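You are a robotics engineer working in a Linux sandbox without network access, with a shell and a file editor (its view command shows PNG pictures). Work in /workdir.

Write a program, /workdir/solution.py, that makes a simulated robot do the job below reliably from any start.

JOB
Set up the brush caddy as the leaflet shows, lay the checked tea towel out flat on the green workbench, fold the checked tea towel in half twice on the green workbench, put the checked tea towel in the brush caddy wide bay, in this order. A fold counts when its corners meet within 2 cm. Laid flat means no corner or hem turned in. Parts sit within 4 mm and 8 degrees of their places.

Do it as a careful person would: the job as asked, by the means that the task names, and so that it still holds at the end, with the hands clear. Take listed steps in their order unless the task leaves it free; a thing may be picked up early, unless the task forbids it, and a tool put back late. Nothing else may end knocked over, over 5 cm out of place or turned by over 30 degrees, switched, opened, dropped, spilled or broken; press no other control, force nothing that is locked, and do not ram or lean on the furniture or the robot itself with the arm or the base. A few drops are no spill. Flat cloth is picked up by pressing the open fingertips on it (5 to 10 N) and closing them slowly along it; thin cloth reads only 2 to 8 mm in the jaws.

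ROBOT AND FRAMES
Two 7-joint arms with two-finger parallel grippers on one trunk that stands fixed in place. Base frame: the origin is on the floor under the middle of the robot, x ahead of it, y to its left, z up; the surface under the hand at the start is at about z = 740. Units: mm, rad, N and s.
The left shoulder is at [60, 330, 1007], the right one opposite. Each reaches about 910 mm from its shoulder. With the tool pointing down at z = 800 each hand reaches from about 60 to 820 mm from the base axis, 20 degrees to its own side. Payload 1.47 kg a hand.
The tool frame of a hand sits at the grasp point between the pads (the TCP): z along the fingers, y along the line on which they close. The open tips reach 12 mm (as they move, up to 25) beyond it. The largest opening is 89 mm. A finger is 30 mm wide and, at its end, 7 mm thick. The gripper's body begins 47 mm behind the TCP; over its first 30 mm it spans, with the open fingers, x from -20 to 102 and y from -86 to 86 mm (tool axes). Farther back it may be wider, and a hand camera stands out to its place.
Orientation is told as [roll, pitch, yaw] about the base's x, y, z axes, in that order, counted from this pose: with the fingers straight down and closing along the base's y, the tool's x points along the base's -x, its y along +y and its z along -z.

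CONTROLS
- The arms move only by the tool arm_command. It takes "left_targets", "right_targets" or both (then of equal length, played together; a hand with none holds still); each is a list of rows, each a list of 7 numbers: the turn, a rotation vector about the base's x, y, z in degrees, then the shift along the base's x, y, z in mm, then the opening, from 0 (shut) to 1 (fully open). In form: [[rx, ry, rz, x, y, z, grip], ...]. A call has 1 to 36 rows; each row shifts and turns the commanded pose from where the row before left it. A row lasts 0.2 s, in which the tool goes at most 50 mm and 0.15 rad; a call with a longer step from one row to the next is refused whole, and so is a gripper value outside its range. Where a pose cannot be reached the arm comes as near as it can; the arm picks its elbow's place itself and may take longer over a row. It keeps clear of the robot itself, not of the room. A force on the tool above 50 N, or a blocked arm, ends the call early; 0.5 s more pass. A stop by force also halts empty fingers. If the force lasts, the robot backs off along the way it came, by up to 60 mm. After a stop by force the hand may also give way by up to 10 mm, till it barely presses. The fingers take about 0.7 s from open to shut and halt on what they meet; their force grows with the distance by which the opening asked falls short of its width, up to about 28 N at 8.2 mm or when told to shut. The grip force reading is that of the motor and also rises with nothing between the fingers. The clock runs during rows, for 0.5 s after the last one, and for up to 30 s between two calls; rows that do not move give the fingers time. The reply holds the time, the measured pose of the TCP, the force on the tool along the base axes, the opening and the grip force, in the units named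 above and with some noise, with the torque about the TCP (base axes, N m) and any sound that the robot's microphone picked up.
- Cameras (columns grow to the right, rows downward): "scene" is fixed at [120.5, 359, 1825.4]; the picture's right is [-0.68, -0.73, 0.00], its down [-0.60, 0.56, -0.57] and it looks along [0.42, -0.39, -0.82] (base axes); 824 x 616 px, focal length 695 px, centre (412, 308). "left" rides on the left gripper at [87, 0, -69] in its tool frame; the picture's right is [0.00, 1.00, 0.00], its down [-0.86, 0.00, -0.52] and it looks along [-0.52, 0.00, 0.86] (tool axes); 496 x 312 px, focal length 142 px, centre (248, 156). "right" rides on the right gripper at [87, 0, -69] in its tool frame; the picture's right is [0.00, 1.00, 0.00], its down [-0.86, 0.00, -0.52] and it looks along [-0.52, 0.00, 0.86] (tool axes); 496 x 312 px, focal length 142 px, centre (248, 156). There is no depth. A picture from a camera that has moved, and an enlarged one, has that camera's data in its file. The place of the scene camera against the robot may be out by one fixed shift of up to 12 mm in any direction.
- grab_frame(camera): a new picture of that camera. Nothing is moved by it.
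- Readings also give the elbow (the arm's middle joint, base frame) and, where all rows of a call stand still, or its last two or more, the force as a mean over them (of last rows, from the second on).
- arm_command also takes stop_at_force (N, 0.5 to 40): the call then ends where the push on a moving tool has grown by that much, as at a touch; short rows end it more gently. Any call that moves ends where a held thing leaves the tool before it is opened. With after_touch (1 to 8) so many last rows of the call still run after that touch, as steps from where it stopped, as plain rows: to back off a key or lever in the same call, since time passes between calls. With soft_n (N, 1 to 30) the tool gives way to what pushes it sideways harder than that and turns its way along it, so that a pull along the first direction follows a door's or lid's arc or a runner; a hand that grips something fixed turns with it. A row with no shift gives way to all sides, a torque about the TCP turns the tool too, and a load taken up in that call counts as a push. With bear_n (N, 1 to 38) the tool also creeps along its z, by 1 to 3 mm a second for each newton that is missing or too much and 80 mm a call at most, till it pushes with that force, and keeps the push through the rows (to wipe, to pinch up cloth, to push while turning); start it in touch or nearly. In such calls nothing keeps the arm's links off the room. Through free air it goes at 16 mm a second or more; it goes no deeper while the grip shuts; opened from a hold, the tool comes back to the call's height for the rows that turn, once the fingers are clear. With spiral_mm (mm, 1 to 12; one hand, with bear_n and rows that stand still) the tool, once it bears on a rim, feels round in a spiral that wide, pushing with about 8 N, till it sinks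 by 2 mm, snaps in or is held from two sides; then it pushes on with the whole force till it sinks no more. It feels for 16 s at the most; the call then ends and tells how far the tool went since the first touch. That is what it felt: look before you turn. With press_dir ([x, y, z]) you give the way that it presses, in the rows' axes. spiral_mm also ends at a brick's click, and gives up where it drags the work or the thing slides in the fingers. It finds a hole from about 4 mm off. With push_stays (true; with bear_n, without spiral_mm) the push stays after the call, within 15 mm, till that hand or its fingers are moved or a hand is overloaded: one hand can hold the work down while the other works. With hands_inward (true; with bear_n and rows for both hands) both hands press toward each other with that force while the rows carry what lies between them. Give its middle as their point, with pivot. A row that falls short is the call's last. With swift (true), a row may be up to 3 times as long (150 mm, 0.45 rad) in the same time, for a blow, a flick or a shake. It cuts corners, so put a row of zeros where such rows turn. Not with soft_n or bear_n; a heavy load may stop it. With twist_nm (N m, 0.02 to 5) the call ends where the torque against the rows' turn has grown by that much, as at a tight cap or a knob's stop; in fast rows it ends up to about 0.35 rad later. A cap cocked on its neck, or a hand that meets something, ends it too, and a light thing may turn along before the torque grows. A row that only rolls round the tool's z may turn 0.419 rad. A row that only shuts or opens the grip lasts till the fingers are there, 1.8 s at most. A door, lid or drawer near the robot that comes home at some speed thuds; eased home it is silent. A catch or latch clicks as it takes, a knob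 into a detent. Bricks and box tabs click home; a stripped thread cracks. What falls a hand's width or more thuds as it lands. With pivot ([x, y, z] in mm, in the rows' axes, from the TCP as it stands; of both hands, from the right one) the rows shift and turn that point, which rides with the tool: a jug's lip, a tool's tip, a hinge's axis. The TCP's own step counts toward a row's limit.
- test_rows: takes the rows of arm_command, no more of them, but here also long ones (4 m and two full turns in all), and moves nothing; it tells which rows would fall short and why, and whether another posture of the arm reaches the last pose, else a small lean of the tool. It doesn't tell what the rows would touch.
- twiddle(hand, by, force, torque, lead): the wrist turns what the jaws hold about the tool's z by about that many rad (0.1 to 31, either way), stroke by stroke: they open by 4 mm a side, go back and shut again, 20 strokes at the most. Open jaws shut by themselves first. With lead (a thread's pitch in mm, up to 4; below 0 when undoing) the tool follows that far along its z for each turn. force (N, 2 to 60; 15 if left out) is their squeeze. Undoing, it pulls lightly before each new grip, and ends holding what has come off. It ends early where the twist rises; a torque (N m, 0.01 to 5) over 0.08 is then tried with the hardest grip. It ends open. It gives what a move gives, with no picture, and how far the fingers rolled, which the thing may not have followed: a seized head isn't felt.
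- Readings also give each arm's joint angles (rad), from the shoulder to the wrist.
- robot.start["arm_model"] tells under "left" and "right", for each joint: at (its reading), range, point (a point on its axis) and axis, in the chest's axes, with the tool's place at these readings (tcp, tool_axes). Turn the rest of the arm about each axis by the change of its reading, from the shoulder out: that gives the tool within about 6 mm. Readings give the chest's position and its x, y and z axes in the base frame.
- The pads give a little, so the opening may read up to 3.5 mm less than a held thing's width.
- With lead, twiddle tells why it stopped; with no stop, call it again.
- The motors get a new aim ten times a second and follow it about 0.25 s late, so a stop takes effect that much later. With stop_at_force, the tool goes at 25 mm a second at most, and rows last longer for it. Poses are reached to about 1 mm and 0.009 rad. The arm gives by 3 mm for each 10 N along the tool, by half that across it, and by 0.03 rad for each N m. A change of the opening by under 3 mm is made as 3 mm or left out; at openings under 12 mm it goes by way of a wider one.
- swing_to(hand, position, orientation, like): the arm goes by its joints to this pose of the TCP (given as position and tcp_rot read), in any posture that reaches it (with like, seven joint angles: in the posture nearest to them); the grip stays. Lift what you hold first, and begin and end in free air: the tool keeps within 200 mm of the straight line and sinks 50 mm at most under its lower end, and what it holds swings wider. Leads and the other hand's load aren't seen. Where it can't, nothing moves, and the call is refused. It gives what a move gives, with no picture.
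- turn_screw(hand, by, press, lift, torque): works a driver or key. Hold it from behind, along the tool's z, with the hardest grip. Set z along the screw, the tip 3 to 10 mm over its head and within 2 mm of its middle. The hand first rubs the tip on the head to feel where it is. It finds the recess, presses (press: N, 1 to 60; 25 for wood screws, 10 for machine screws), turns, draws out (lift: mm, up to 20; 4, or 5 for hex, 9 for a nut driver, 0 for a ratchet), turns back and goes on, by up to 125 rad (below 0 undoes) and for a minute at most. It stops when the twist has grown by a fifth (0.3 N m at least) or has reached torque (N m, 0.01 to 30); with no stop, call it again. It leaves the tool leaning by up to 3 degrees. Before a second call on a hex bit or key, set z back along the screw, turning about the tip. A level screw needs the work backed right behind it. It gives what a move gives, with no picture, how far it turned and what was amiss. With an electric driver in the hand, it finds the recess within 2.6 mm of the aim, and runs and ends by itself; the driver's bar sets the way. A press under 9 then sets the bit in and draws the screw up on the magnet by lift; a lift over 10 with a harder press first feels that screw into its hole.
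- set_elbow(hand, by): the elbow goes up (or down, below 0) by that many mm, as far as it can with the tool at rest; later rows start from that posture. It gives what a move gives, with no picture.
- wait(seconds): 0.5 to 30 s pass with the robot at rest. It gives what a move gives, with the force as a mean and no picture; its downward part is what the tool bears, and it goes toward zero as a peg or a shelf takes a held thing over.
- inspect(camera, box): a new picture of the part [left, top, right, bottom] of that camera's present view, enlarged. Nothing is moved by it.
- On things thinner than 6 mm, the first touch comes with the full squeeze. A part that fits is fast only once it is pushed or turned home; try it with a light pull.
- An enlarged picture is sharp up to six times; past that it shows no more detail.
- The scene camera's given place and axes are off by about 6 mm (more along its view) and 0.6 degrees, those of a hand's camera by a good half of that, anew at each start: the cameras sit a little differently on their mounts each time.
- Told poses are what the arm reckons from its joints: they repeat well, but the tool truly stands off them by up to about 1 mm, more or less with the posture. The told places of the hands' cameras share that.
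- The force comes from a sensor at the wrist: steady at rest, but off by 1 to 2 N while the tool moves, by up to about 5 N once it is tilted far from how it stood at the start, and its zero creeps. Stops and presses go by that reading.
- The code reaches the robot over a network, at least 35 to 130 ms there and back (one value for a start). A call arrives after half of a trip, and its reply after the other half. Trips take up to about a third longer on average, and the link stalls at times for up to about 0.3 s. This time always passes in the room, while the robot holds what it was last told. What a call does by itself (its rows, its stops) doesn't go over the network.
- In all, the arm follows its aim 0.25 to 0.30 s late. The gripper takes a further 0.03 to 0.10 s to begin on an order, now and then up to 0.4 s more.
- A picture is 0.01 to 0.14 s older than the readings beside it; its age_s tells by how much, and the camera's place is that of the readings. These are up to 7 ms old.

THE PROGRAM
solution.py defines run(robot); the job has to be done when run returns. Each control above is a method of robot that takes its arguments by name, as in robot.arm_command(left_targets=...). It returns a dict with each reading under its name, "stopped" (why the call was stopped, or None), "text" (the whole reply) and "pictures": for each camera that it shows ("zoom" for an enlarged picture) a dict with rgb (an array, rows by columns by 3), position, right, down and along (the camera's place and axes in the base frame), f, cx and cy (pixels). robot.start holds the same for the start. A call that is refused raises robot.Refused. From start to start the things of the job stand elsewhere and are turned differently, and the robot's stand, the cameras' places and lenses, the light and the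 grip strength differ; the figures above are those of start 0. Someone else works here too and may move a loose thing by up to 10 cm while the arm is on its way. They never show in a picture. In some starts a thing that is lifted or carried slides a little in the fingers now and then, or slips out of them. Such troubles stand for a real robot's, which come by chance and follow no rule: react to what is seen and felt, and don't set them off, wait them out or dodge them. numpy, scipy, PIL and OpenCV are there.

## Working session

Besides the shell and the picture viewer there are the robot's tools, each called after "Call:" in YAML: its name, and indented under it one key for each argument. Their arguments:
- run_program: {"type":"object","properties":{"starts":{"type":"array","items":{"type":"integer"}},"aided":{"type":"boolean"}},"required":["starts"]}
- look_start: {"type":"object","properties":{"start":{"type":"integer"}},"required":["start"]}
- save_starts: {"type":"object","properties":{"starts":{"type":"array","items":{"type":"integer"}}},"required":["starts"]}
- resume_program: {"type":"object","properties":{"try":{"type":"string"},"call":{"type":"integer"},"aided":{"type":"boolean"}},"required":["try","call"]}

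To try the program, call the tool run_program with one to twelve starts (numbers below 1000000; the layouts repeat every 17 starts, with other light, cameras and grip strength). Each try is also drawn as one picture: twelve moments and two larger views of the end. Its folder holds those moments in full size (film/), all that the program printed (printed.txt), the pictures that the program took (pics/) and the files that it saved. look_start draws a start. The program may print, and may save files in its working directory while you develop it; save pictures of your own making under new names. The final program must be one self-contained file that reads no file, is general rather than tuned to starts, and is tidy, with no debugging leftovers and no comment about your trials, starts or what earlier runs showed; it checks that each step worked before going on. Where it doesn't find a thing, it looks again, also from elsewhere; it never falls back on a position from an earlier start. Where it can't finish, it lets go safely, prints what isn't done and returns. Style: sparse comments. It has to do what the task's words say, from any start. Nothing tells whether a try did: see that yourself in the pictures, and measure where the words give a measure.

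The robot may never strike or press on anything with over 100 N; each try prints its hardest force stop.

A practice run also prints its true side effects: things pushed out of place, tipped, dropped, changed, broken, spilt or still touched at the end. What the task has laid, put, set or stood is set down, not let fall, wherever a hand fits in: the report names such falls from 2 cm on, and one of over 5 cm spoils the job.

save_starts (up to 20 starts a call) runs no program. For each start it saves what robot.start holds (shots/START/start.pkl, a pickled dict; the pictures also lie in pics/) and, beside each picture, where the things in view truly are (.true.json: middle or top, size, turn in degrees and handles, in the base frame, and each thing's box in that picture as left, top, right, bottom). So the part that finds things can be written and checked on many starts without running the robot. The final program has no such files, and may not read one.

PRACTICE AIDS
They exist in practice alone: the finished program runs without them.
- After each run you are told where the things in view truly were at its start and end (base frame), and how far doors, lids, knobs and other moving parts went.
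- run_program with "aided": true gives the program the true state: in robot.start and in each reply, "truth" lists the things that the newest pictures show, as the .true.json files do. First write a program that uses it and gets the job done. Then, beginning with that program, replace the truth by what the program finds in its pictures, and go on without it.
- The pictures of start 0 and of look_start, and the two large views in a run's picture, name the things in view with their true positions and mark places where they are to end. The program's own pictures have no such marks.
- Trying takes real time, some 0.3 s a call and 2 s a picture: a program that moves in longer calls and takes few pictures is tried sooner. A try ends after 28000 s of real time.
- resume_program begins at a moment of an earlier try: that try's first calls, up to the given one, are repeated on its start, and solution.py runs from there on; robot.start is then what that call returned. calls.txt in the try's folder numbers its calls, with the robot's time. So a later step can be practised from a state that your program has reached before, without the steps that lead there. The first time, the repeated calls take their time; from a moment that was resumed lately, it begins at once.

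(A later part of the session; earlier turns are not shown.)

```bash
cd /workdir; cat src/60_towel_seen.py src/70_towel.py
```

```text
# ---------------------------------------------------------------- seeing the towel

class Plan:
    """Pictures laid out on a level plane at 1 mm a pixel; rows run along -x and columns along -y."""

    def __init__(self, views, low, high, z):
        self.origin = np.array(high, float)
        rows, cols = np.ceil(self.origin - low).astype(int)
        self.xy = self.origin - np.stack(np.mgrid[:rows, :cols], -1)
        points = np.concatenate([self.xy, np.full((rows, cols, 1), z)], -1)
        total, weight = np.zeros((rows, cols, 3), np.float32), np.zeros((rows, cols), np.float32)
        for view in views:
            uv = view.project(points).astype(np.float32)
            border = np.minimum(uv, np.float32([view.width - 1, view.height - 1]) - uv).min(-1)
            w = np.clip(border / 10, 0, 1)
            total += w[..., None] * cv2.remap(view.rgb, uv[..., 0], uv[..., 1], cv2.INTER_LINEAR)
            weight += w
        self.seen = weight > 0.05
        self.rgb = total / np.maximum(weight, 1e-3)[..., None]

    def sample(self, image, xy):
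        index = self.origin - np.asarray(xy, float)
        return ndimage.map_coordinates(image, [index[..., 0], index[..., 1]], order=1, mode="nearest")


def disc(radius):
    return cv2.getStructuringElement(cv2.MORPH_ELLIPSE, (2 * radius + 1,) * 2)


def fit_line(points):
    centre = points.mean(0)
    _, s, vt = np.linalg.svd(points - centre, full_matrices=False)
    along = vt[0] * np.sign(vt[0] @ (points[-1] - points[0]))
    return centre, along, s[1] / np.sqrt(len(points))


def crossing(p, u, q, v):
    return p + u * np.linalg.solve(np.array([u, -v]).T, q - p)[0]


class Corner:
    def __init__(self, tip, hems, score):
        self.tip, self.hems, self.score = tip, hems, score
        self.inward = unit(hems[0] + hems[1])


class Cloth:
    """The towel as seen from above: its outline and the corners that lie free."""

    def __init__(self, plan, allowed):
        self.plan = plan
        green, self.blue = chroma(cv2.GaussianBlur(plan.rgb, (0, 0), 0.8))
        allowed = allowed & plan.seen
        bench = allowed & (green > 0.6 * np.percentile(green[allowed], 70))
        level, cast = np.median(green[bench]), np.median(self.blue[bench])
        self.grey = np.log(cv2.GaussianBlur(plan.rgb[..., 0], (0, 0), 0.8) + 6)
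        checks = self.blue - ndimage.median_filter(self.blue[::4, ::4], 9).repeat(4, 0).repeat(4, 1)[
            :green.shape[0], :green.shape[1]] > 0.22
        mask = allowed & (green < 0.42 * level) & (self.blue > cast - 0.75)
        mask = cv2.morphologyEx(np.uint8(mask), cv2.MORPH_OPEN, disc(2))
        labels, n = ndimage.label(cv2.morphologyEx(mask, cv2.MORPH_CLOSE, disc(2)))
        votes = np.bincount(labels[checks & (ndimage.binary_erosion(mask, iterations=3))], minlength=n + 1)
        votes[0] = 0
        self.found = votes.max() > 150
        if not self.found:
            return
        self.mask = ndimage.binary_fill_holes(labels == votes.argmax())
        self.area = float(self.mask.sum())
        self.centre = plan.xy[self.mask].mean(0)
        self.outline = self.trace()
        self.corners = self.find_corners()

    def trace(self):
        """The outline, anticlockwise, a point each millimetre."""
        contour = max(cv2.findContours(np.uint8(self.mask), cv2.RETR_EXTERNAL, cv2.CHAIN_APPROX_NONE)[0], key=len)
        points = ndimage.gaussian_filter1d(self.plan.origin - contour[:, 0, ::-1], 1.5, axis=0, mode="wrap")
        if cv2.contourArea(np.float32(points), True) < 0:
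            points = points[::-1]
        points = np.vstack([points, points[:1]])
        run = np.r_[0, np.cumsum(np.linalg.norm(np.diff(points, axis=0), axis=1))]
        steps = np.arange(0, run[-1], 1.0)
        return np.stack([np.interp(steps, run, points[:, 0]), np.interp(steps, run, points[:, 1])], 1)

    def weave(self, tip, hems, size=30):
        """How well the checks near a corner run along its two hems, from -1 to 1."""
        a, b = np.mgrid[3:size + 3, 3:size + 3]
        patch = self.plan.sample(self.grey, tip + a[..., None] * hems[0] + b[..., None] * hems[1])
        slope = np.gradient(patch, axis=0) + 1j * np.gradient(patch, axis=1)
        return float(np.real(slope ** 4 / (np.abs(slope) ** 2 + 1e-9)).sum() / (np.abs(slope) ** 2).sum())

    def find_corners(self):
        line, n = self.outline, len(self.outline)
        before, after = line - np.roll(line, 12, 0), np.roll(line, -12, 0) - line
        bend = np.degrees(np.arctan2(before[:, 0] * after[:, 1] - before[:, 1] * after[:, 0], (before * after).sum(1)))
        corners = []
        for i in np.flatnonzero((bend > 50) & (bend == ndimage.maximum_filter1d(bend, 25, mode="wrap"))):
            (p, u, e0), (q, v, e1) = (fit_line(line[(i + s * np.arange(4, 30)) % n]) for s in (1, -1))
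            angle = np.degrees(np.arccos(u @ v))
            if not 45 < angle < 130:
                continue
            tip = crossing(p, u, q, v)
            score = self.weave(tip, (u, v)) - abs(angle - 90) / 70 - 0.2 * (e0 + e1) - max(0, norm(tip - line[i]) - 3) / 12
            corners.append(Corner(tip if norm(tip - line[i]) < 6 else line[i], (u, v), score))
        return sorted(corners, key=lambda c: -c.score)

    def corner_near(self, xy, within):
        near = [c for c in self.corners if norm(c.tip - xy) < within]
        return max(near, key=lambda c: c.score - norm(c.tip - xy) / (2 * within)) if near else None

    def point(self, way):
        """The tip that lies farthest that way, and the direction from it into the cloth."""
        tip = self.outline[np.argmax(self.outline @ way)]
        corner = self.corner_near(tip, 12)
        if corner and corner.score > -0.4:
            return corner.tip, corner.inward
        return tip, unit(self.plan.xy[self.mask & (np.linalg.norm(self.plan.xy - tip, axis=-1) < 45)].mean(0) - tip)

    def box(self):
        """The middle, the long direction (to the left), the length and the width of the rectangle round it."""
        centre, size, angle = cv2.minAreaRect(np.float32(self.outline))
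        along = direction(angle + 90 * (size[1] > size[0]))
        return np.array(centre), along * np.sign(along[1]), max(size), min(size)

    def quad(self):
        """The four lines that fit the outline, as their crossings: far left, near left, near right, far right."""
        n = len(self.outline)
        ends = [np.argmax(self.outline @ direction(heading(self.box()[1]) % 90 // 45 * -90 + heading(self.box()[1]) % 90 + a))
                for a in (45, 135, 225, 315)]
        sides = []
        for a, b in zip(ends, np.roll(ends, -1)):
            length = max((b - a) % n, 10)
            sides.append(fit_line(self.outline[(a + np.arange(length // 10, length - length // 10)) % n])[:2])
        return np.array([crossing(*sides[k - 1], *sides[k]) if abs(sides[k - 1][1] @ sides[k][1]) < 0.9 else self.outline[ends[k]]
                         for k in range(4)])

    def gap(self, xy):
        return float(np.linalg.norm(self.outline - xy, axis=1).min())

    def farthest_from(self, xy):
        return self.outline[np.argmax(np.linalg.norm(self.outline - xy, axis=1))]



# ---------------------------------------------------------------- handling the towel

SIZE = 300.0
LOW = BENCH + 26
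DOWN = [0, 0, -1]


class Towel:
    """Works in the free part of the bench, between the caddy and the right wall."""

    def __init__(self, scene):
        self.scene, self.rig, self.left, self.right = scene, scene.rig, scene.rig.left, scene.rig.right
        self.wall, self.back = scene.left_edge - 1190, scene.front + 400
        if scene.leaflet:
            edge = scene.leaflet.point(grid(0, np.linspace(-210, 210, 22), 0))
            self.back = np.min(edge[(edge[:, 1] < Room.SIDE) & (edge[:, 1] > -620), 0], initial=scene.front + 600)
        self.home = np.array([max(scene.front + 25, np.clip(self.back - 340, 275, 295)), Room.SIDE - 55])
        log("SITE", self.home, self.back)  # DEV

    def look(self, xy=None, height=450, yaw=180):
        hand, scene = self.right, self.scene
        centre = self.home + [150, -220] if xy is None else xy
        self.rise(hand, 150)
        hand.grip = FULL_OPENING
        hand.travel(*eye_at(at(centre, BENCH + height), tool(yaw, -13)))
        plan = Plan(panorama(hand), (scene.front - 10, self.wall + 15), (self.home[0] + 440, Room.SIDE + 10), BENCH + 2)
        cloth = Cloth(plan, (plan.xy[..., 0] > scene.front + 2) & ~np.any([t.covers(plan.xy, 3) for t in scene.furniture()], 0))
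        note_cloth(cloth)  # DEV
        if not cloth.found:
            raise Failed("the towel is not to be seen")
        return cloth

    def rise(self, hand, height):
        if hand.p[2] < BENCH + height - 5:
            hand.move(hand.leaning(at(hand.p, BENCH + height), hand.R, hand.p))

    def hover(self, hand, xy, yaw, opening):
        """Brings the fingertips, level with each other, over a point."""
        yaw = hand.allows(xy, yaw)
        R = next((tool(yaw, pitch) for pitch in sorted(range(-45, 46, 3), key=abs)
                  if hand.reaches(at(xy, LOW - 8), tool(yaw, pitch)) and hand.reaches(at(xy, LOW + 40), tool(yaw, pitch))), None)
        if R is None:
            raise Failed("the towel is out of reach")
        self.rise(hand, 125)
        hand.grip = opening
        above = hand.leaning(at(xy, LOW + 100), R, at(xy, LOW + 100))
        hand.travel(*above)
        if hand is self.right and not -0.1 < hand.q[2] < 0.8:
            hand.swing(*above, 0.4)
        return R

    def touch(self, hand, xy, R, height=12):
        hand.move((at(xy, LOW + height), R))
        if norm(hand.p[:2] - xy) > 8:
            raise Failed("the towel is out of reach")
        hand.shift([0, 0, -height - 22], stop_at_force=2.5)

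    def pinch(self, hand, xy, yaw, inward, opening=36, force=5, height=12):
        """Gathers a ridge between the fingertips; a narrow, light pinch takes the top layer alone."""
        R = self.hover(hand, xy, yaw, opening)
        xy = xy + inward * min(np.degrees(norm(split_pose(R)[0])), 7)
        for n in range(3):
            hand.grip = min(opening + 10 * n, FULL_OPENING)
            self.touch(hand, xy + 4 * n * inward, R, height)
            hand.play([hand.row()] * 2 + hand.grip_rows(0, int(hand.grip / 7.2)) + [hand.row()], bear_n=force + 1.5 * n, press_dir=DOWN)
            log("PINCH", hand.side, xy, split_pose(R)[1], np.degrees(norm(split_pose(R)[0])), hand.opening, hand.read("grip_force"), hand.p[2])  # DEV
            hand.shift(12 * UP)
            if hand.opening > 1.4:
                return
            hand.set_grip(min(opening + 10 * n + 10, FULL_OPENING))
        raise Failed("the fingers missed the towel")

    def pinch_corner(self, hand, tip, inward, height=12):
        self.pinch(hand, tip + 24 * inward, heading(-inward), inward, height=height)

    def release(self, *hands, smooth=False, opening=36):
        """Sets the pinches down; the opening fingers may smooth them out."""
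        for hand in hands if smooth else ():
            hand.shift([0, 0, LOW - 8 - hand.p[2]], speed=20, stop_at_force=2.5)
            hand.play([hand.row()] + hand.grip_rows(opening, 4) + [hand.row()], bear_n=3, press_dir=DOWN)
        self.rig.play({h: h.grip_rows(opening, 1 if smooth else 3) + h.rows(h.p + 20 * UP, h.pose(h.p + 100 * UP, h.yaw))
                       for h in hands})

    def park_left(self):
        hand = self.left
        if hand.p[1] < 0:
            hand.move(hand.pose(at(hand.p + [0, 30, 0], max(hand.p[2], BENCH + 250)), hand.yaw))
            hand.travel(*hand.pose([400, 40, BENCH + 320], 110))

    def shake(self, hands, times=3, by=110):
        self.rig.play({h: [h.row([0, 0, by]), h.row([0, 0, -by])] * times + [h.row()] * 3 for h in hands}, swift=True)

    def check_hold(self, *hands):
        if any(hand.opening < 0.5 for hand in hands):
            raise Failed("the towel slipped out")

    def pair(self, span, ahead, height, yaw):
        """Places for both hands, ahead of the towel's near hem."""
        x, y = self.home + [ahead, -18]
        return (at((x, y), BENCH + height), 180 - yaw), (at((x, y - span), BENCH + height), 180 + yaw)

    def lift(self, stop):
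        left, right = self.left, self.right
        apart = unit(at(right.p - left.p, 0))
        if not self.rig.together([(h.p + 110 * UP + s * 8 * apart, h.yaw) for h, s in ((left, 1), (right, -1))], stop):
            raise Failed("the hands did not get to their places")
        self.check_hold(left, right)

    def stretch(self):
        """Draws what both hands hold taut along y; returns the span."""
        left, right = self.left, self.right
        self.rig.play({left: left.rows(left.pose(left.p, left.yaw, 125)),
                       right: right.rows((right.p, right.pose(right.p - [0, 70, 0], right.yaw, 125)[1]))})
        if not right.shift([0, -100, 0], speed=20, stop_at_force=3):
            raise Failed("the towel slipped out")
        right.shift([0, 8, 0])
        log("SPAN", norm(left.p - right.p))  # DEV
        return norm(left.p - right.p)

    def lay_kite(self, corner):
        """Hangs the towel from one corner and lays it out with that corner where the left hand can take it."""
        hand = self.right
        self.pinch_corner(hand, corner.tip, corner.inward, 35)
        way, end = direction(100), self.home + [75, -25]
        hand.move(at(hand.p, BENCH + 200), hand.pose(at(end - 330 * way, BENCH + 440), 105, 125))
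        self.check_hold(hand)
        self.shake([hand])
        hand.move(hand.pose(at(end - 420 * way, BENCH + 430), 105), hand.pose(at(end - 370 * way, BENCH + 385), 105),
                  hand.pose(at(end - 30 * way, LOW + 25), 105), hand.pose(at(end, LOW + 4), 105), speed=40)
        self.release(hand, smooth=True)

    def lay_triangle(self, cloth):
        """Hangs the kite from its head and its tail, and lays it down with its side corners toward the robot."""
        head, inward = cloth.point(direction(100))
        tail, back = cloth.point(unit(cloth.farthest_from(head) - head))
        log("KITE", head, tail, norm(tail - head))  # DEV
        self.pinch_corner(self.right, tail, back)
        self.pinch(self.left, head + 24 * inward, float(np.clip(heading(-inward) % 360, 85, 120)), inward)
        span = 365
        self.lift(self.pair(span, 90, 300, 90))
        self.rig.play({hand: hand.rows(hand.pose(hand.p, hand.yaw, 125)) for hand in (self.left, self.right)})
        self.shake([self.left, self.right])
        note_air(self)  # DEV
        self.rig.together(self.pair(span, 20, 270, 90), self.pair(span, 225, 65, 90), self.pair(span, 250, 36, 90))
        self.release(self.right)

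    def take_side_corner(self):
        a = self.left.p[:2]
        cloth = self.look(a + [-90, -250], 330, 215)
        tip, inward = cloth.point(unit(perp(cloth.farthest_from(a) - a)) * -1)
        if not 200 < norm(tip - a) < 320:
            raise Failed("no corner came free")
        self.pinch_corner(self.right, tip, inward)

    def take_near_corners(self, cloth):
        for hand, angle in ((self.right, 225), (self.left, 135)):
            self.pinch_corner(hand, *cloth.point(direction(angle)))

    def hang(self, yaw=65):
        self.lift(self.pair(225, 120, 345, yaw))
        span = self.stretch()
        self.shake([self.left, self.right])
        self.check_hold(self.left, self.right)
        note_air(self)  # DEV
        return span

    def lay_toward(self, span, yaws=(65, 55, 50)):
        """Lays the hanging towel out with the held hem near the robot."""
        room = min(self.left.farthest(self.home[1] - 18, BENCH + 320, 180 - yaws[0]), self.back - 15, self.home[0] + 340) - self.home[0]
        log("ROOM", room)  # DEV
        self.rig.together(self.pair(span, room, 325, yaws[0]), self.pair(span, 50, 50, yaws[1]), self.pair(span, 16, 32, yaws[2]))
        self.release(self.right, self.left, smooth=True)
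        self.park_left()

    def lay_away(self, span):
        """Lays it out with the free hem near the robot."""
        room = min(self.left.farthest(self.home[1] - 18, BENCH + 35, 95), self.back - 50, self.home[0] + 300) - self.home[0]
        log("ROOM", room)  # DEV
        self.rig.together(self.pair(span, 0, 325, 70), self.pair(span, room - 10, max(325 - room, 45), 85), self.pair(span, room, 35, 85))
        self.release(self.right, self.left)
        self.park_left()

    def fold_across(self, corners):
        """Lifts the towel by the middles of its side hems and lays both halves down together."""
        left, right = (corners[0] + corners[1]) / 2, (corners[2] + corners[3]) / 2
        across = unit(right - left)
        self.pinch(self.right, right - 17 * across, heading(across), -across, 42, 6)
        self.pinch(self.left, left + 17 * across, heading(-across), across, 42, 6)
        self.lift(self.pair(norm(right - left) - 60, 190, 205, 90))
        span = self.stretch()
        note_air(self)  # DEV
        if TRUTH.get("shake"): self.shake([self.left, self.right], 3, 60); note_air(self)  # DEV
        self.rig.together(self.pair(span, 215, 185, 90), self.pair(span, 65, 45, 90), self.pair(span, 45, 30, 90), speed=30)
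        self.release(self.right, self.left)
        self.park_left()

    def fold_along(self, cloth):
        """Lifts the strip by its middle and lays both halves down together."""
        hand = self.right
        centre, along, _, _ = cloth.box()
        self.pinch(hand, centre - 10 * along, heading(perp(along)), np.zeros(2), FULL_OPENING, 10, 20)
        end, R = self.home + [130, -195], tool(180)
        hand.move(at(hand.p, BENCH + 225), (at(end - [0, 250], BENCH + 225), R), speed=25)
        self.check_hold(hand)
        note_air(self)  # DEV
        hand.move(*[at(end - [0, back], BENCH + TIP + height) for back, height in ((250, 190), (230, 145), (120, 100), (30, 40), (0, 12))],
                  (at(end, BENCH + 8) - TIP * tool(180, 0, -15)[:, 2], tool(180, 0, -15)), speed=20)
        hand.set_grip(24, 3)
        hand.move(hand.p - 25 * hand.R[:, 2], hand.p + 100 * UP, speed=25)

    def let_go(self):
        holding = [hand for hand in (self.right, self.left) if hand.grip == 0 and hand.opening > 0.5]
        for hand in (self.right, self.left):
            if hand not in holding:
                hand.set_grip(36)
                self.rise(hand, 150)
        if holding == [self.right]:
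            self.park_left()
        if len(holding) == 2:
            self.rig.together(*[[(at(hand.p, z), hand.yaw) for hand in (self.left, self.right)] for z in (LOW + 15,)])
        elif holding:
            hand = holding[0]
            hand.move(hand.pose(at(self.home + [70, -90], max(hand.p[2], LOW + 60)), hand.yaw), hand.pose(at(self.home + [70, -90], LOW + 25), hand.yaw))
        if holding:
            self.release(*holding)
        self.park_left()
```

```bash
cd /workdir; cat src/45_scene.py src/50_grasp.py src/57_room.py
```

```text
# ---------------------------------------------------------------- the scene

class Scene:
    """Where the things are, as last seen."""
    LOW, HIGH = (170, -680), (900, 380)

    def __init__(self, rig):
        self.rig = rig
        self.caddy = self.board = self.leaflet = self.heap = None
        self.front = self.left_edge = None
        self.loose, self.doubted = [], []
        self.calibrated = set()
        self.surveys = 0

    def park(self, hand):
        p = hand.chain.shoulder + [300, np.sign(hand.chain.shoulder[1]) * 110, 90]
        if norm(hand.p - p) > 20:
            hand.move(hand.leaning(at(hand.p, max(hand.p[2], CRUISE)), hand.R, hand.p))
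            hand.travel(p, tool(hand.bearing(p) + 180))

    def use(self, hand):
        self.park(self.rig.left if hand is self.rig.right else self.rig.right)
        return hand

    def wide_views(self):
        """Pictures of the bench from several places, a little different each time."""
        left, right = self.rig.left, self.rig.right
        jog = at(35 * direction(137 * self.surveys), 0) * (self.surveys > 0)
        self.surveys += 1
        views = {left: [], right: []}
        TRUTH["tag"] = "wide"  # DEV
        for hand, eye, R in ((left, (520, 130, 470), tool(180, -15)), (right, (470, -330, 470), tool(180, -13)),
                             (right, (520, -330, 470), tool(180, -42)), (right, (290, -70, 400), tool(-20, 10))):
            self.use(hand).travel(*hand.leaning(*eye_at(eye + BENCH * UP + jog, R), eye + BENCH * UP))
            views[hand] += panorama(hand) if R[2, 2] < -0.9 else [hand.picture([100, 0, 396, 186])]
        TRUTH["tag"] = ""  # DEV
        for hand in views:
            hand.lens.cast = bench_cast(views[hand])
        return views

    def find(self, kind, space, least):
        fits = [(score, *thing.fitted(space.views)) for score, thing in kind.candidates(space, 3) if score > least]
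        if not fits:
            return None
        score, thing, share = max(fits, key=lambda fit: fit[0] * (fit[2] + 0.1))
        log("FIND", kind.__name__, score, share, thing.xy, thing.yaw)  # DEV
        return thing

    def survey(self):
        """Finds everything but the small parts; returns what it saw."""
        views = self.wide_views()
        every = sum(views.values(), [])
        self.caddy = self.find(Caddy, Space(every, self.LOW, self.HIGH), 0.2)
        if self.caddy is None:
            raise Failed("the caddy is not to be seen")
        for hand in (self.rig.right, self.rig.left):
            if hand not in self.calibrated:
                self.caddy = calibrate(self.use(hand), self.caddy, views[hand])
                self.calibrated.add(hand)
        space = self.on_bench(Space(every, self.LOW, self.HIGH))
        self.caddy = self.caddy.fitted(every, 2.0, 1.0, 0.3)[0] if self.surveys > 1 else self.caddy
        self.board = self.find(Board, space.within(~self.caddy.covers(space.xy, 30)), 0.12) or self.board
        behind = (self.board or self.caddy).xy[0] + 50
        self.leaflet = self.find(Leaflet, Space(every, (behind, -800), (1000, 330)), 0.3) or self.leaflet
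        plan = Plan(views[self.rig.right][:4], (220, -750), (730, 50), BENCH + 10)
        self.heap = Cloth(plan, ~np.any([thing.covers(plan.xy, 12) for thing in self.furniture()], 0))
        return space

    def on_bench(self, space):
        """Finds the bench's front and left edges; returns the space over it."""
        labels, _ = ndimage.label(ndimage.binary_opening(space.level(BENCH)[COLOURS.index("bench")] > 0.5, iterations=4))
        x, y = space.xy[labels == 1 + np.bincount(labels[labels > 0] - 1, minlength=1).argmax()].T
        self.front, self.left_edge = np.percentile(x, 0.3) + 1, np.percentile(y, 99.7) - 3
        log("BENCH", self.front, self.left_edge)  # DEV
        return space.within((space.xy[..., 0] > self.front) & (space.xy[..., 1] < self.left_edge))

    def furniture(self):
        return [thing for thing in (self.caddy, self.board, self.leaflet) if thing]

    def floor(self, point):
        for thing in (self.caddy, self.board):
            if thing and thing.covers(point):
                return BENCH + thing.SOLID[0][4]
        return BENCH

    def settled(self, rod):
        """The rod set level on what is under it, if it is nearly so."""
        axis = UP if rod.upright else at(rod.axis, 0)
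        level = rod.placed(rod.centre + (self.floor(rod.centre) - rod.floor) * UP, axis)
        return level if norm(level.centre - rod.centre) < 8 and norm(level.axis - rod.axis) < 0.15 else rod

    def is_doubted(self, part):
        return any(norm(centre - part.centre) < 8 for centre in self.doubted)

    def find_parts(self, space, kind, count, taken):
        """The likeliest parts of a kind that are not where other things are."""
        if kind is HANDLE:
            handle = self.find(Handle, space, 0.1)
            if handle:
                handle.rise = self.floor(handle.centre) - BENCH
            return [handle.fitted(space.views, 2.0)[0]] if handle else []
        hidden = (35 if kind.length > 100 else 0, 0)
        fits = [rod.fitted(space.views, hidden=hidden if rod.upright else (0, 0)) for rod in kind.candidates(space, count + 2)]
        found = []
        for rod, sure in sorted(fits, key=lambda fit: self.is_doubted(fit[0]) - fit[1]):
            printed = self.leaflet and self.leaflet.covers(rod.centre, -5)
            others = np.array([b for other in found + taken for b in other.blocks()]).reshape(-1, 9)
            if sure > 0.15 and not printed and clearance(np.linspace(rod.foot, rod.head, 9), others) > 0:
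                found.append(self.settled(rod))
                log("PART", kind.name, sure, rod.centre, rod.axis * 100, true_miss(found[-1]))  # DEV
        return found[:count]

    def blocks(self, things):
        """The obstacles that the furniture, the towel and the given things make."""
        blocks = [b for thing in self.furniture() + things for b in thing.blocks()]
        if self.heap.found:
            inside = ndimage.distance_transform_edt(self.heap.mask)[::12, ::12]
            for xy, depth in zip(self.heap.plan.xy[::12, ::12][inside > 4], inside[inside > 4]):
                if all(clearance(at(xy, BENCH)[None], np.array(rod.blocks())) > 8 for rod in self.loose if not rod.upright):
                    blocks.append(block(xy, (0, 0), BENCH + min(depth, 35), radius=4))
        return np.array(blocks)


# ---------------------------------------------------------------- planning grasps

SPARE = 12.0
HOVER = 48.0


def gripper_parts(opening):
    """Points on the two fingers, on the body and wrist, and on the camera, in the tool frame."""
    half = opening / 2
    profile = np.vstack([[(half, TIP), (half + 7, TIP), (half + 7, 14), (half + 13, 12), (half + 13, 0)],
                         np.linspace((half + 13, -18), (52 + 0.43 * opening, -40 - 0.26 * opening), 6)])
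    fingers = [np.array([(x, side * y, z) for x in (-15, -5, 5, 15) for y, z in profile]) for side in (-1, 1)]
    across = np.linspace(-53, 53, 10)
    body = np.vstack([grid(np.linspace(-28, 28, 6), across, -47), grid([-31, 31], across, -59),
                      grid([-38, 38], across, np.arange(-71, -140, -13)), *[circle(50, z, 20) for z in range(-150, -250, -16)]])
    camera = np.vstack([grid(np.linspace(38, 102, 7), np.linspace(-25, 25, 5), -55), grid(102, [-25, -12, 0, 12, 25], [-70, -85])])
    return *fingers, body, camera


def gripper(opening):
    return np.vstack(gripper_parts(opening))


def close_view(hand, points, margin=25.0):
    """An enlarged picture that holds the points, less what the gripper itself hides."""
    *fingers, body, _ = gripper_parts(hand.opening)
    own = [finger[finger[:, 2] > -35] for finger in fingers] + [body[body[:, 2] > -60]]
    return zoom(hand, points, margin).without([hand.p + part @ hand.R.T for part in own])


def clearance(points, blocks):
    """The least distance between a set of points and the blocks."""
    offset = points[..., None, :2] - blocks[:, :2]
    ahead = offset[..., 0] * blocks[:, 4] + offset[..., 1] * blocks[:, 5]
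    along = np.abs(ahead) - blocks[:, 2]
    across = np.abs(offset[..., 1] * blocks[:, 4] - offset[..., 0] * blocks[:, 5]) - blocks[:, 3]
    flat = np.hypot(np.maximum(along, 0), np.maximum(across, 0)) + np.minimum(np.maximum(along, across), 0) - blocks[:, 6]
    over = (points[..., None, 2] - blocks[:, 7] - ahead * blocks[:, 8]) / np.hypot(1, blocks[:, 8])
    gaps = np.where((flat > 0) & (over > 0), np.hypot(flat, over), np.maximum(flat, over))
    return gaps.min((-1, -2), initial=100)


def posed(points, poses):
    return np.array([p + points @ R.T for p, R in poses])


def stances(thing, hold, blocks, picking=False):
    """The poses with which the open gripper can have a hold on a thing, each with a cost, the roomiest first."""
    poses = [(thing.centre + frame @ hold[1], frame @ hold[2]) for frame in thing.frames()]
    points = posed(gripper(thing.width + SPARE), poses)
    near = np.linalg.norm(blocks[:, :2] - thing.centre[:2], axis=1) < 260 + blocks[:, 2:4].max(1)
    gaps = clearance(points, blocks[near & (blocks[:, 7] > max(thing.floor + 1, points[..., 2].min() - 11))])
    eyes = posed(CAMERA[None], poses) + HOVER * UP
    sights = clearance(eyes + (thing.centre + (thing.centre[2] - thing.floor) / 2 * UP - eyes) * np.linspace(0.2, 0.9, 12)[:, None],
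                       blocks[near]) if picking else np.full(len(poses), 100)
    found = [(max(0, 11 - gap) ** 2 / 8 + 4 * (sight < 3), pose)
             for gap, sight, pose, low in zip(gaps, sights, poses, points[..., 2].min(1))
             if gap > 2 and low > thing.floor + 2 and pose[1][2, 2] < (-0.68 if thing.upright else -0.5)]
    return sorted(found, key=lambda stance: stance[0])


def best_stance(hand, found, rise, blocks):
    """The cheapest of the stances that a hand can take and rise from."""
    def cost(stance):
        p, R = stance[1]
        return (stance[0] + ((norm(p[:2] - hand.chain.shoulder[:2]) - 470) / 170) ** 2
                + (wrap(split_pose(R)[1] - hand.bearing(p) + 180) / 140) ** 2)

    for stance in sorted(found, key=cost):
        p, R = stance[1]
        if abs(wrap(split_pose(R)[1] - hand.bearing(p))) < 12 or norm(p - 250 * R[:, 2] - hand.chain.shoulder) > 760:
            continue
        q = hand.chain.solve(p + rise * UP, R)
        q = hand.chain.solve(p, R) if q is not None else None
        if q is not None and abs(q[5]) > 0.25:
            joints = hand.chain.forward(q)[2]
            if clearance(np.linspace(joints[3], joints[5], 8), blocks) > 65:
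                return cost(stance) + 10 * max(0, 0.7 - q[5]), stance[1]
    return np.inf, None


class Move:
    """Which hand takes a part where, and with what poses."""

    def __init__(self, cost, hand, part, pick, goal, place):
        self.cost, self.hand, self.part, self.pick, self.goal, self.place = cost, hand, part, pick, goal, place

    def carried(self):
        """The part where the hand holds it now."""
        R = self.hand.R @ self.pick[1].T
        return self.part.moved(self.hand.p - R @ self.pick[0], R)

    def load(self):
        """Points on the held part, in the tool frame."""
        return (self.part.hull() - self.pick[0]) @ self.pick[1]


def plan_move(hands, part, goal, depth, blocks):
    """The cheapest way to take a part to a goal that is entered from depth above; None if there is none."""
    best = None
    for hold in sorted(part.holds(), key=lambda hold: hold[0]):
        if best and hold[0] + 1 > best.cost:
            break
        places = stances(goal, hold, blocks)
        picks = places and stances(part, hold, blocks, True)
        if not picks or best and hold[0] + picks[0][0] + places[0][0] + 1 > best.cost:
            continue
        for hand in hands:
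            first, pick = best_stance(hand, picks, HOVER, blocks)
            second, place = best_stance(hand, places if pick else [], max(HOVER, depth + SPARE), blocks)
            if place and (best is None or hold[0] + first + second < best.cost):
                best = Move(hold[0] + first + second, hand, part, pick, goal, place)
    return best


# ---------------------------------------------------------------- making room

class Room:
    """Slides the caddy and the board to the left, to make room for the towel, and back again."""
    SIDE = -190.0
    # Where each is gripped, the tool's yaw against its own and the width between the fingers.
    HOLDS = {"caddy": ((-153, 0, 14 + TIP), 90, 4), "board": ((-50, 14, 16 + TIP), 180, 34)}

    def __init__(self, scene):
        self.scene = scene
        self.moved = dict.fromkeys(self.HOLDS, 0.0)

    def find(self, name):
        scene = self.scene
        for _ in range(3):
            thing, hand = getattr(scene, name), scene.use(scene.rig.right)
            if thing:
                look_down(hand, thing.point([0, 0, 0]), 330, hand.bearing(thing.xy) + 180)
                view = close_view(hand, thing.point(grid([-155, 155], [-80, 80], 20)), 20)
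                seen, share = thing.fitted([view], 8.0, 2.0, 0.5)
                log("ROOM", name, share, seen.xy, seen.yaw, seen.xy - thing.xy)  # DEV
                if share > 0.28:
                    setattr(scene, name, seen)
                    return seen
            scene.survey()
        raise Failed(f"the {name} is not to be seen")

    def slide(self, name, thing, by):
        local, yaw, width = self.HOLDS[name]
        p = thing.point(local)
        poses = [(hand, tool(thing.yaw + yaw + flip)) for hand in self.scene.rig.hands.values() for flip in (0, 180)]
        others = np.array([b for other in self.scene.furniture() if other is not thing for b in other.blocks()]
                          + [block(self.scene.caddy.point([95, 0, 0]), (55, 95), BENCH + 155, self.scene.caddy.yaw)])
        poses = [(hand, R) for hand, R in poses if abs(wrap(split_pose(R)[1] - hand.bearing(p))) > 35
                 and all(hand.reaches(p + shift, R) for shift in ([0, by, 0], [0, by, 150], [0, 0, 150], [0, 0, 0]))]
        if not poses:
            raise Failed(f"the {name} is out of reach")
        hand, R = max(poses, key=lambda pose: min(clearance(p + gripper(width + 20) @ pose[1].T, others), 30)
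                      - abs(norm(p[:2] - pose[0].chain.shoulder[:2]) - 450) / 20)
        self.scene.use(hand).move(hand.leaning(at(hand.p, max(hand.p[2], CRUISE)), hand.R, hand.p), grip=width + 20)
        hand.travel(*hand.leaning(at(p, CRUISE), R, p))
        hand.move((p + 40 * UP, R))
        if not hand.move(p, stop_at_force=4):
            hand.set_grip(max(width - 9, 0))
            if width - 4 < hand.opening < width + 4:
                hand.shift([0, by, 0], speed=12)
                self.moved[name] += hand.p[1] - p[1]
                thing.xy = thing.xy + (hand.p - p)[:2]
            hand.set_grip(width + 20, 2)
        hand.move(hand.p + 50 * UP, hand.leaning(at(hand.p, CRUISE), R, hand.p))

    def arrange(self, wanted):
        for name in self.HOLDS:
            for _ in range(4):
                thing = self.find(name)
                by = wanted(name, thing)
                if abs(by) < 12:
                    break
                self.slide(name, thing, by)
            else:
                raise Failed(f"the {name} does not move")

    def make(self):
        def wanted(name, thing):
            u, v, du, dv, _ = thing.SOLID[0]
            ys = thing.point(grid([-du, du], [-dv, dv], 0))[:, 1]
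            return max(min(self.SIDE - ys.min(), self.scene.left_edge - 8 - ys.max()), 0)

        self.arrange(wanted)

    def restore(self):
        self.arrange(lambda name, thing: -self.moved[name])
```

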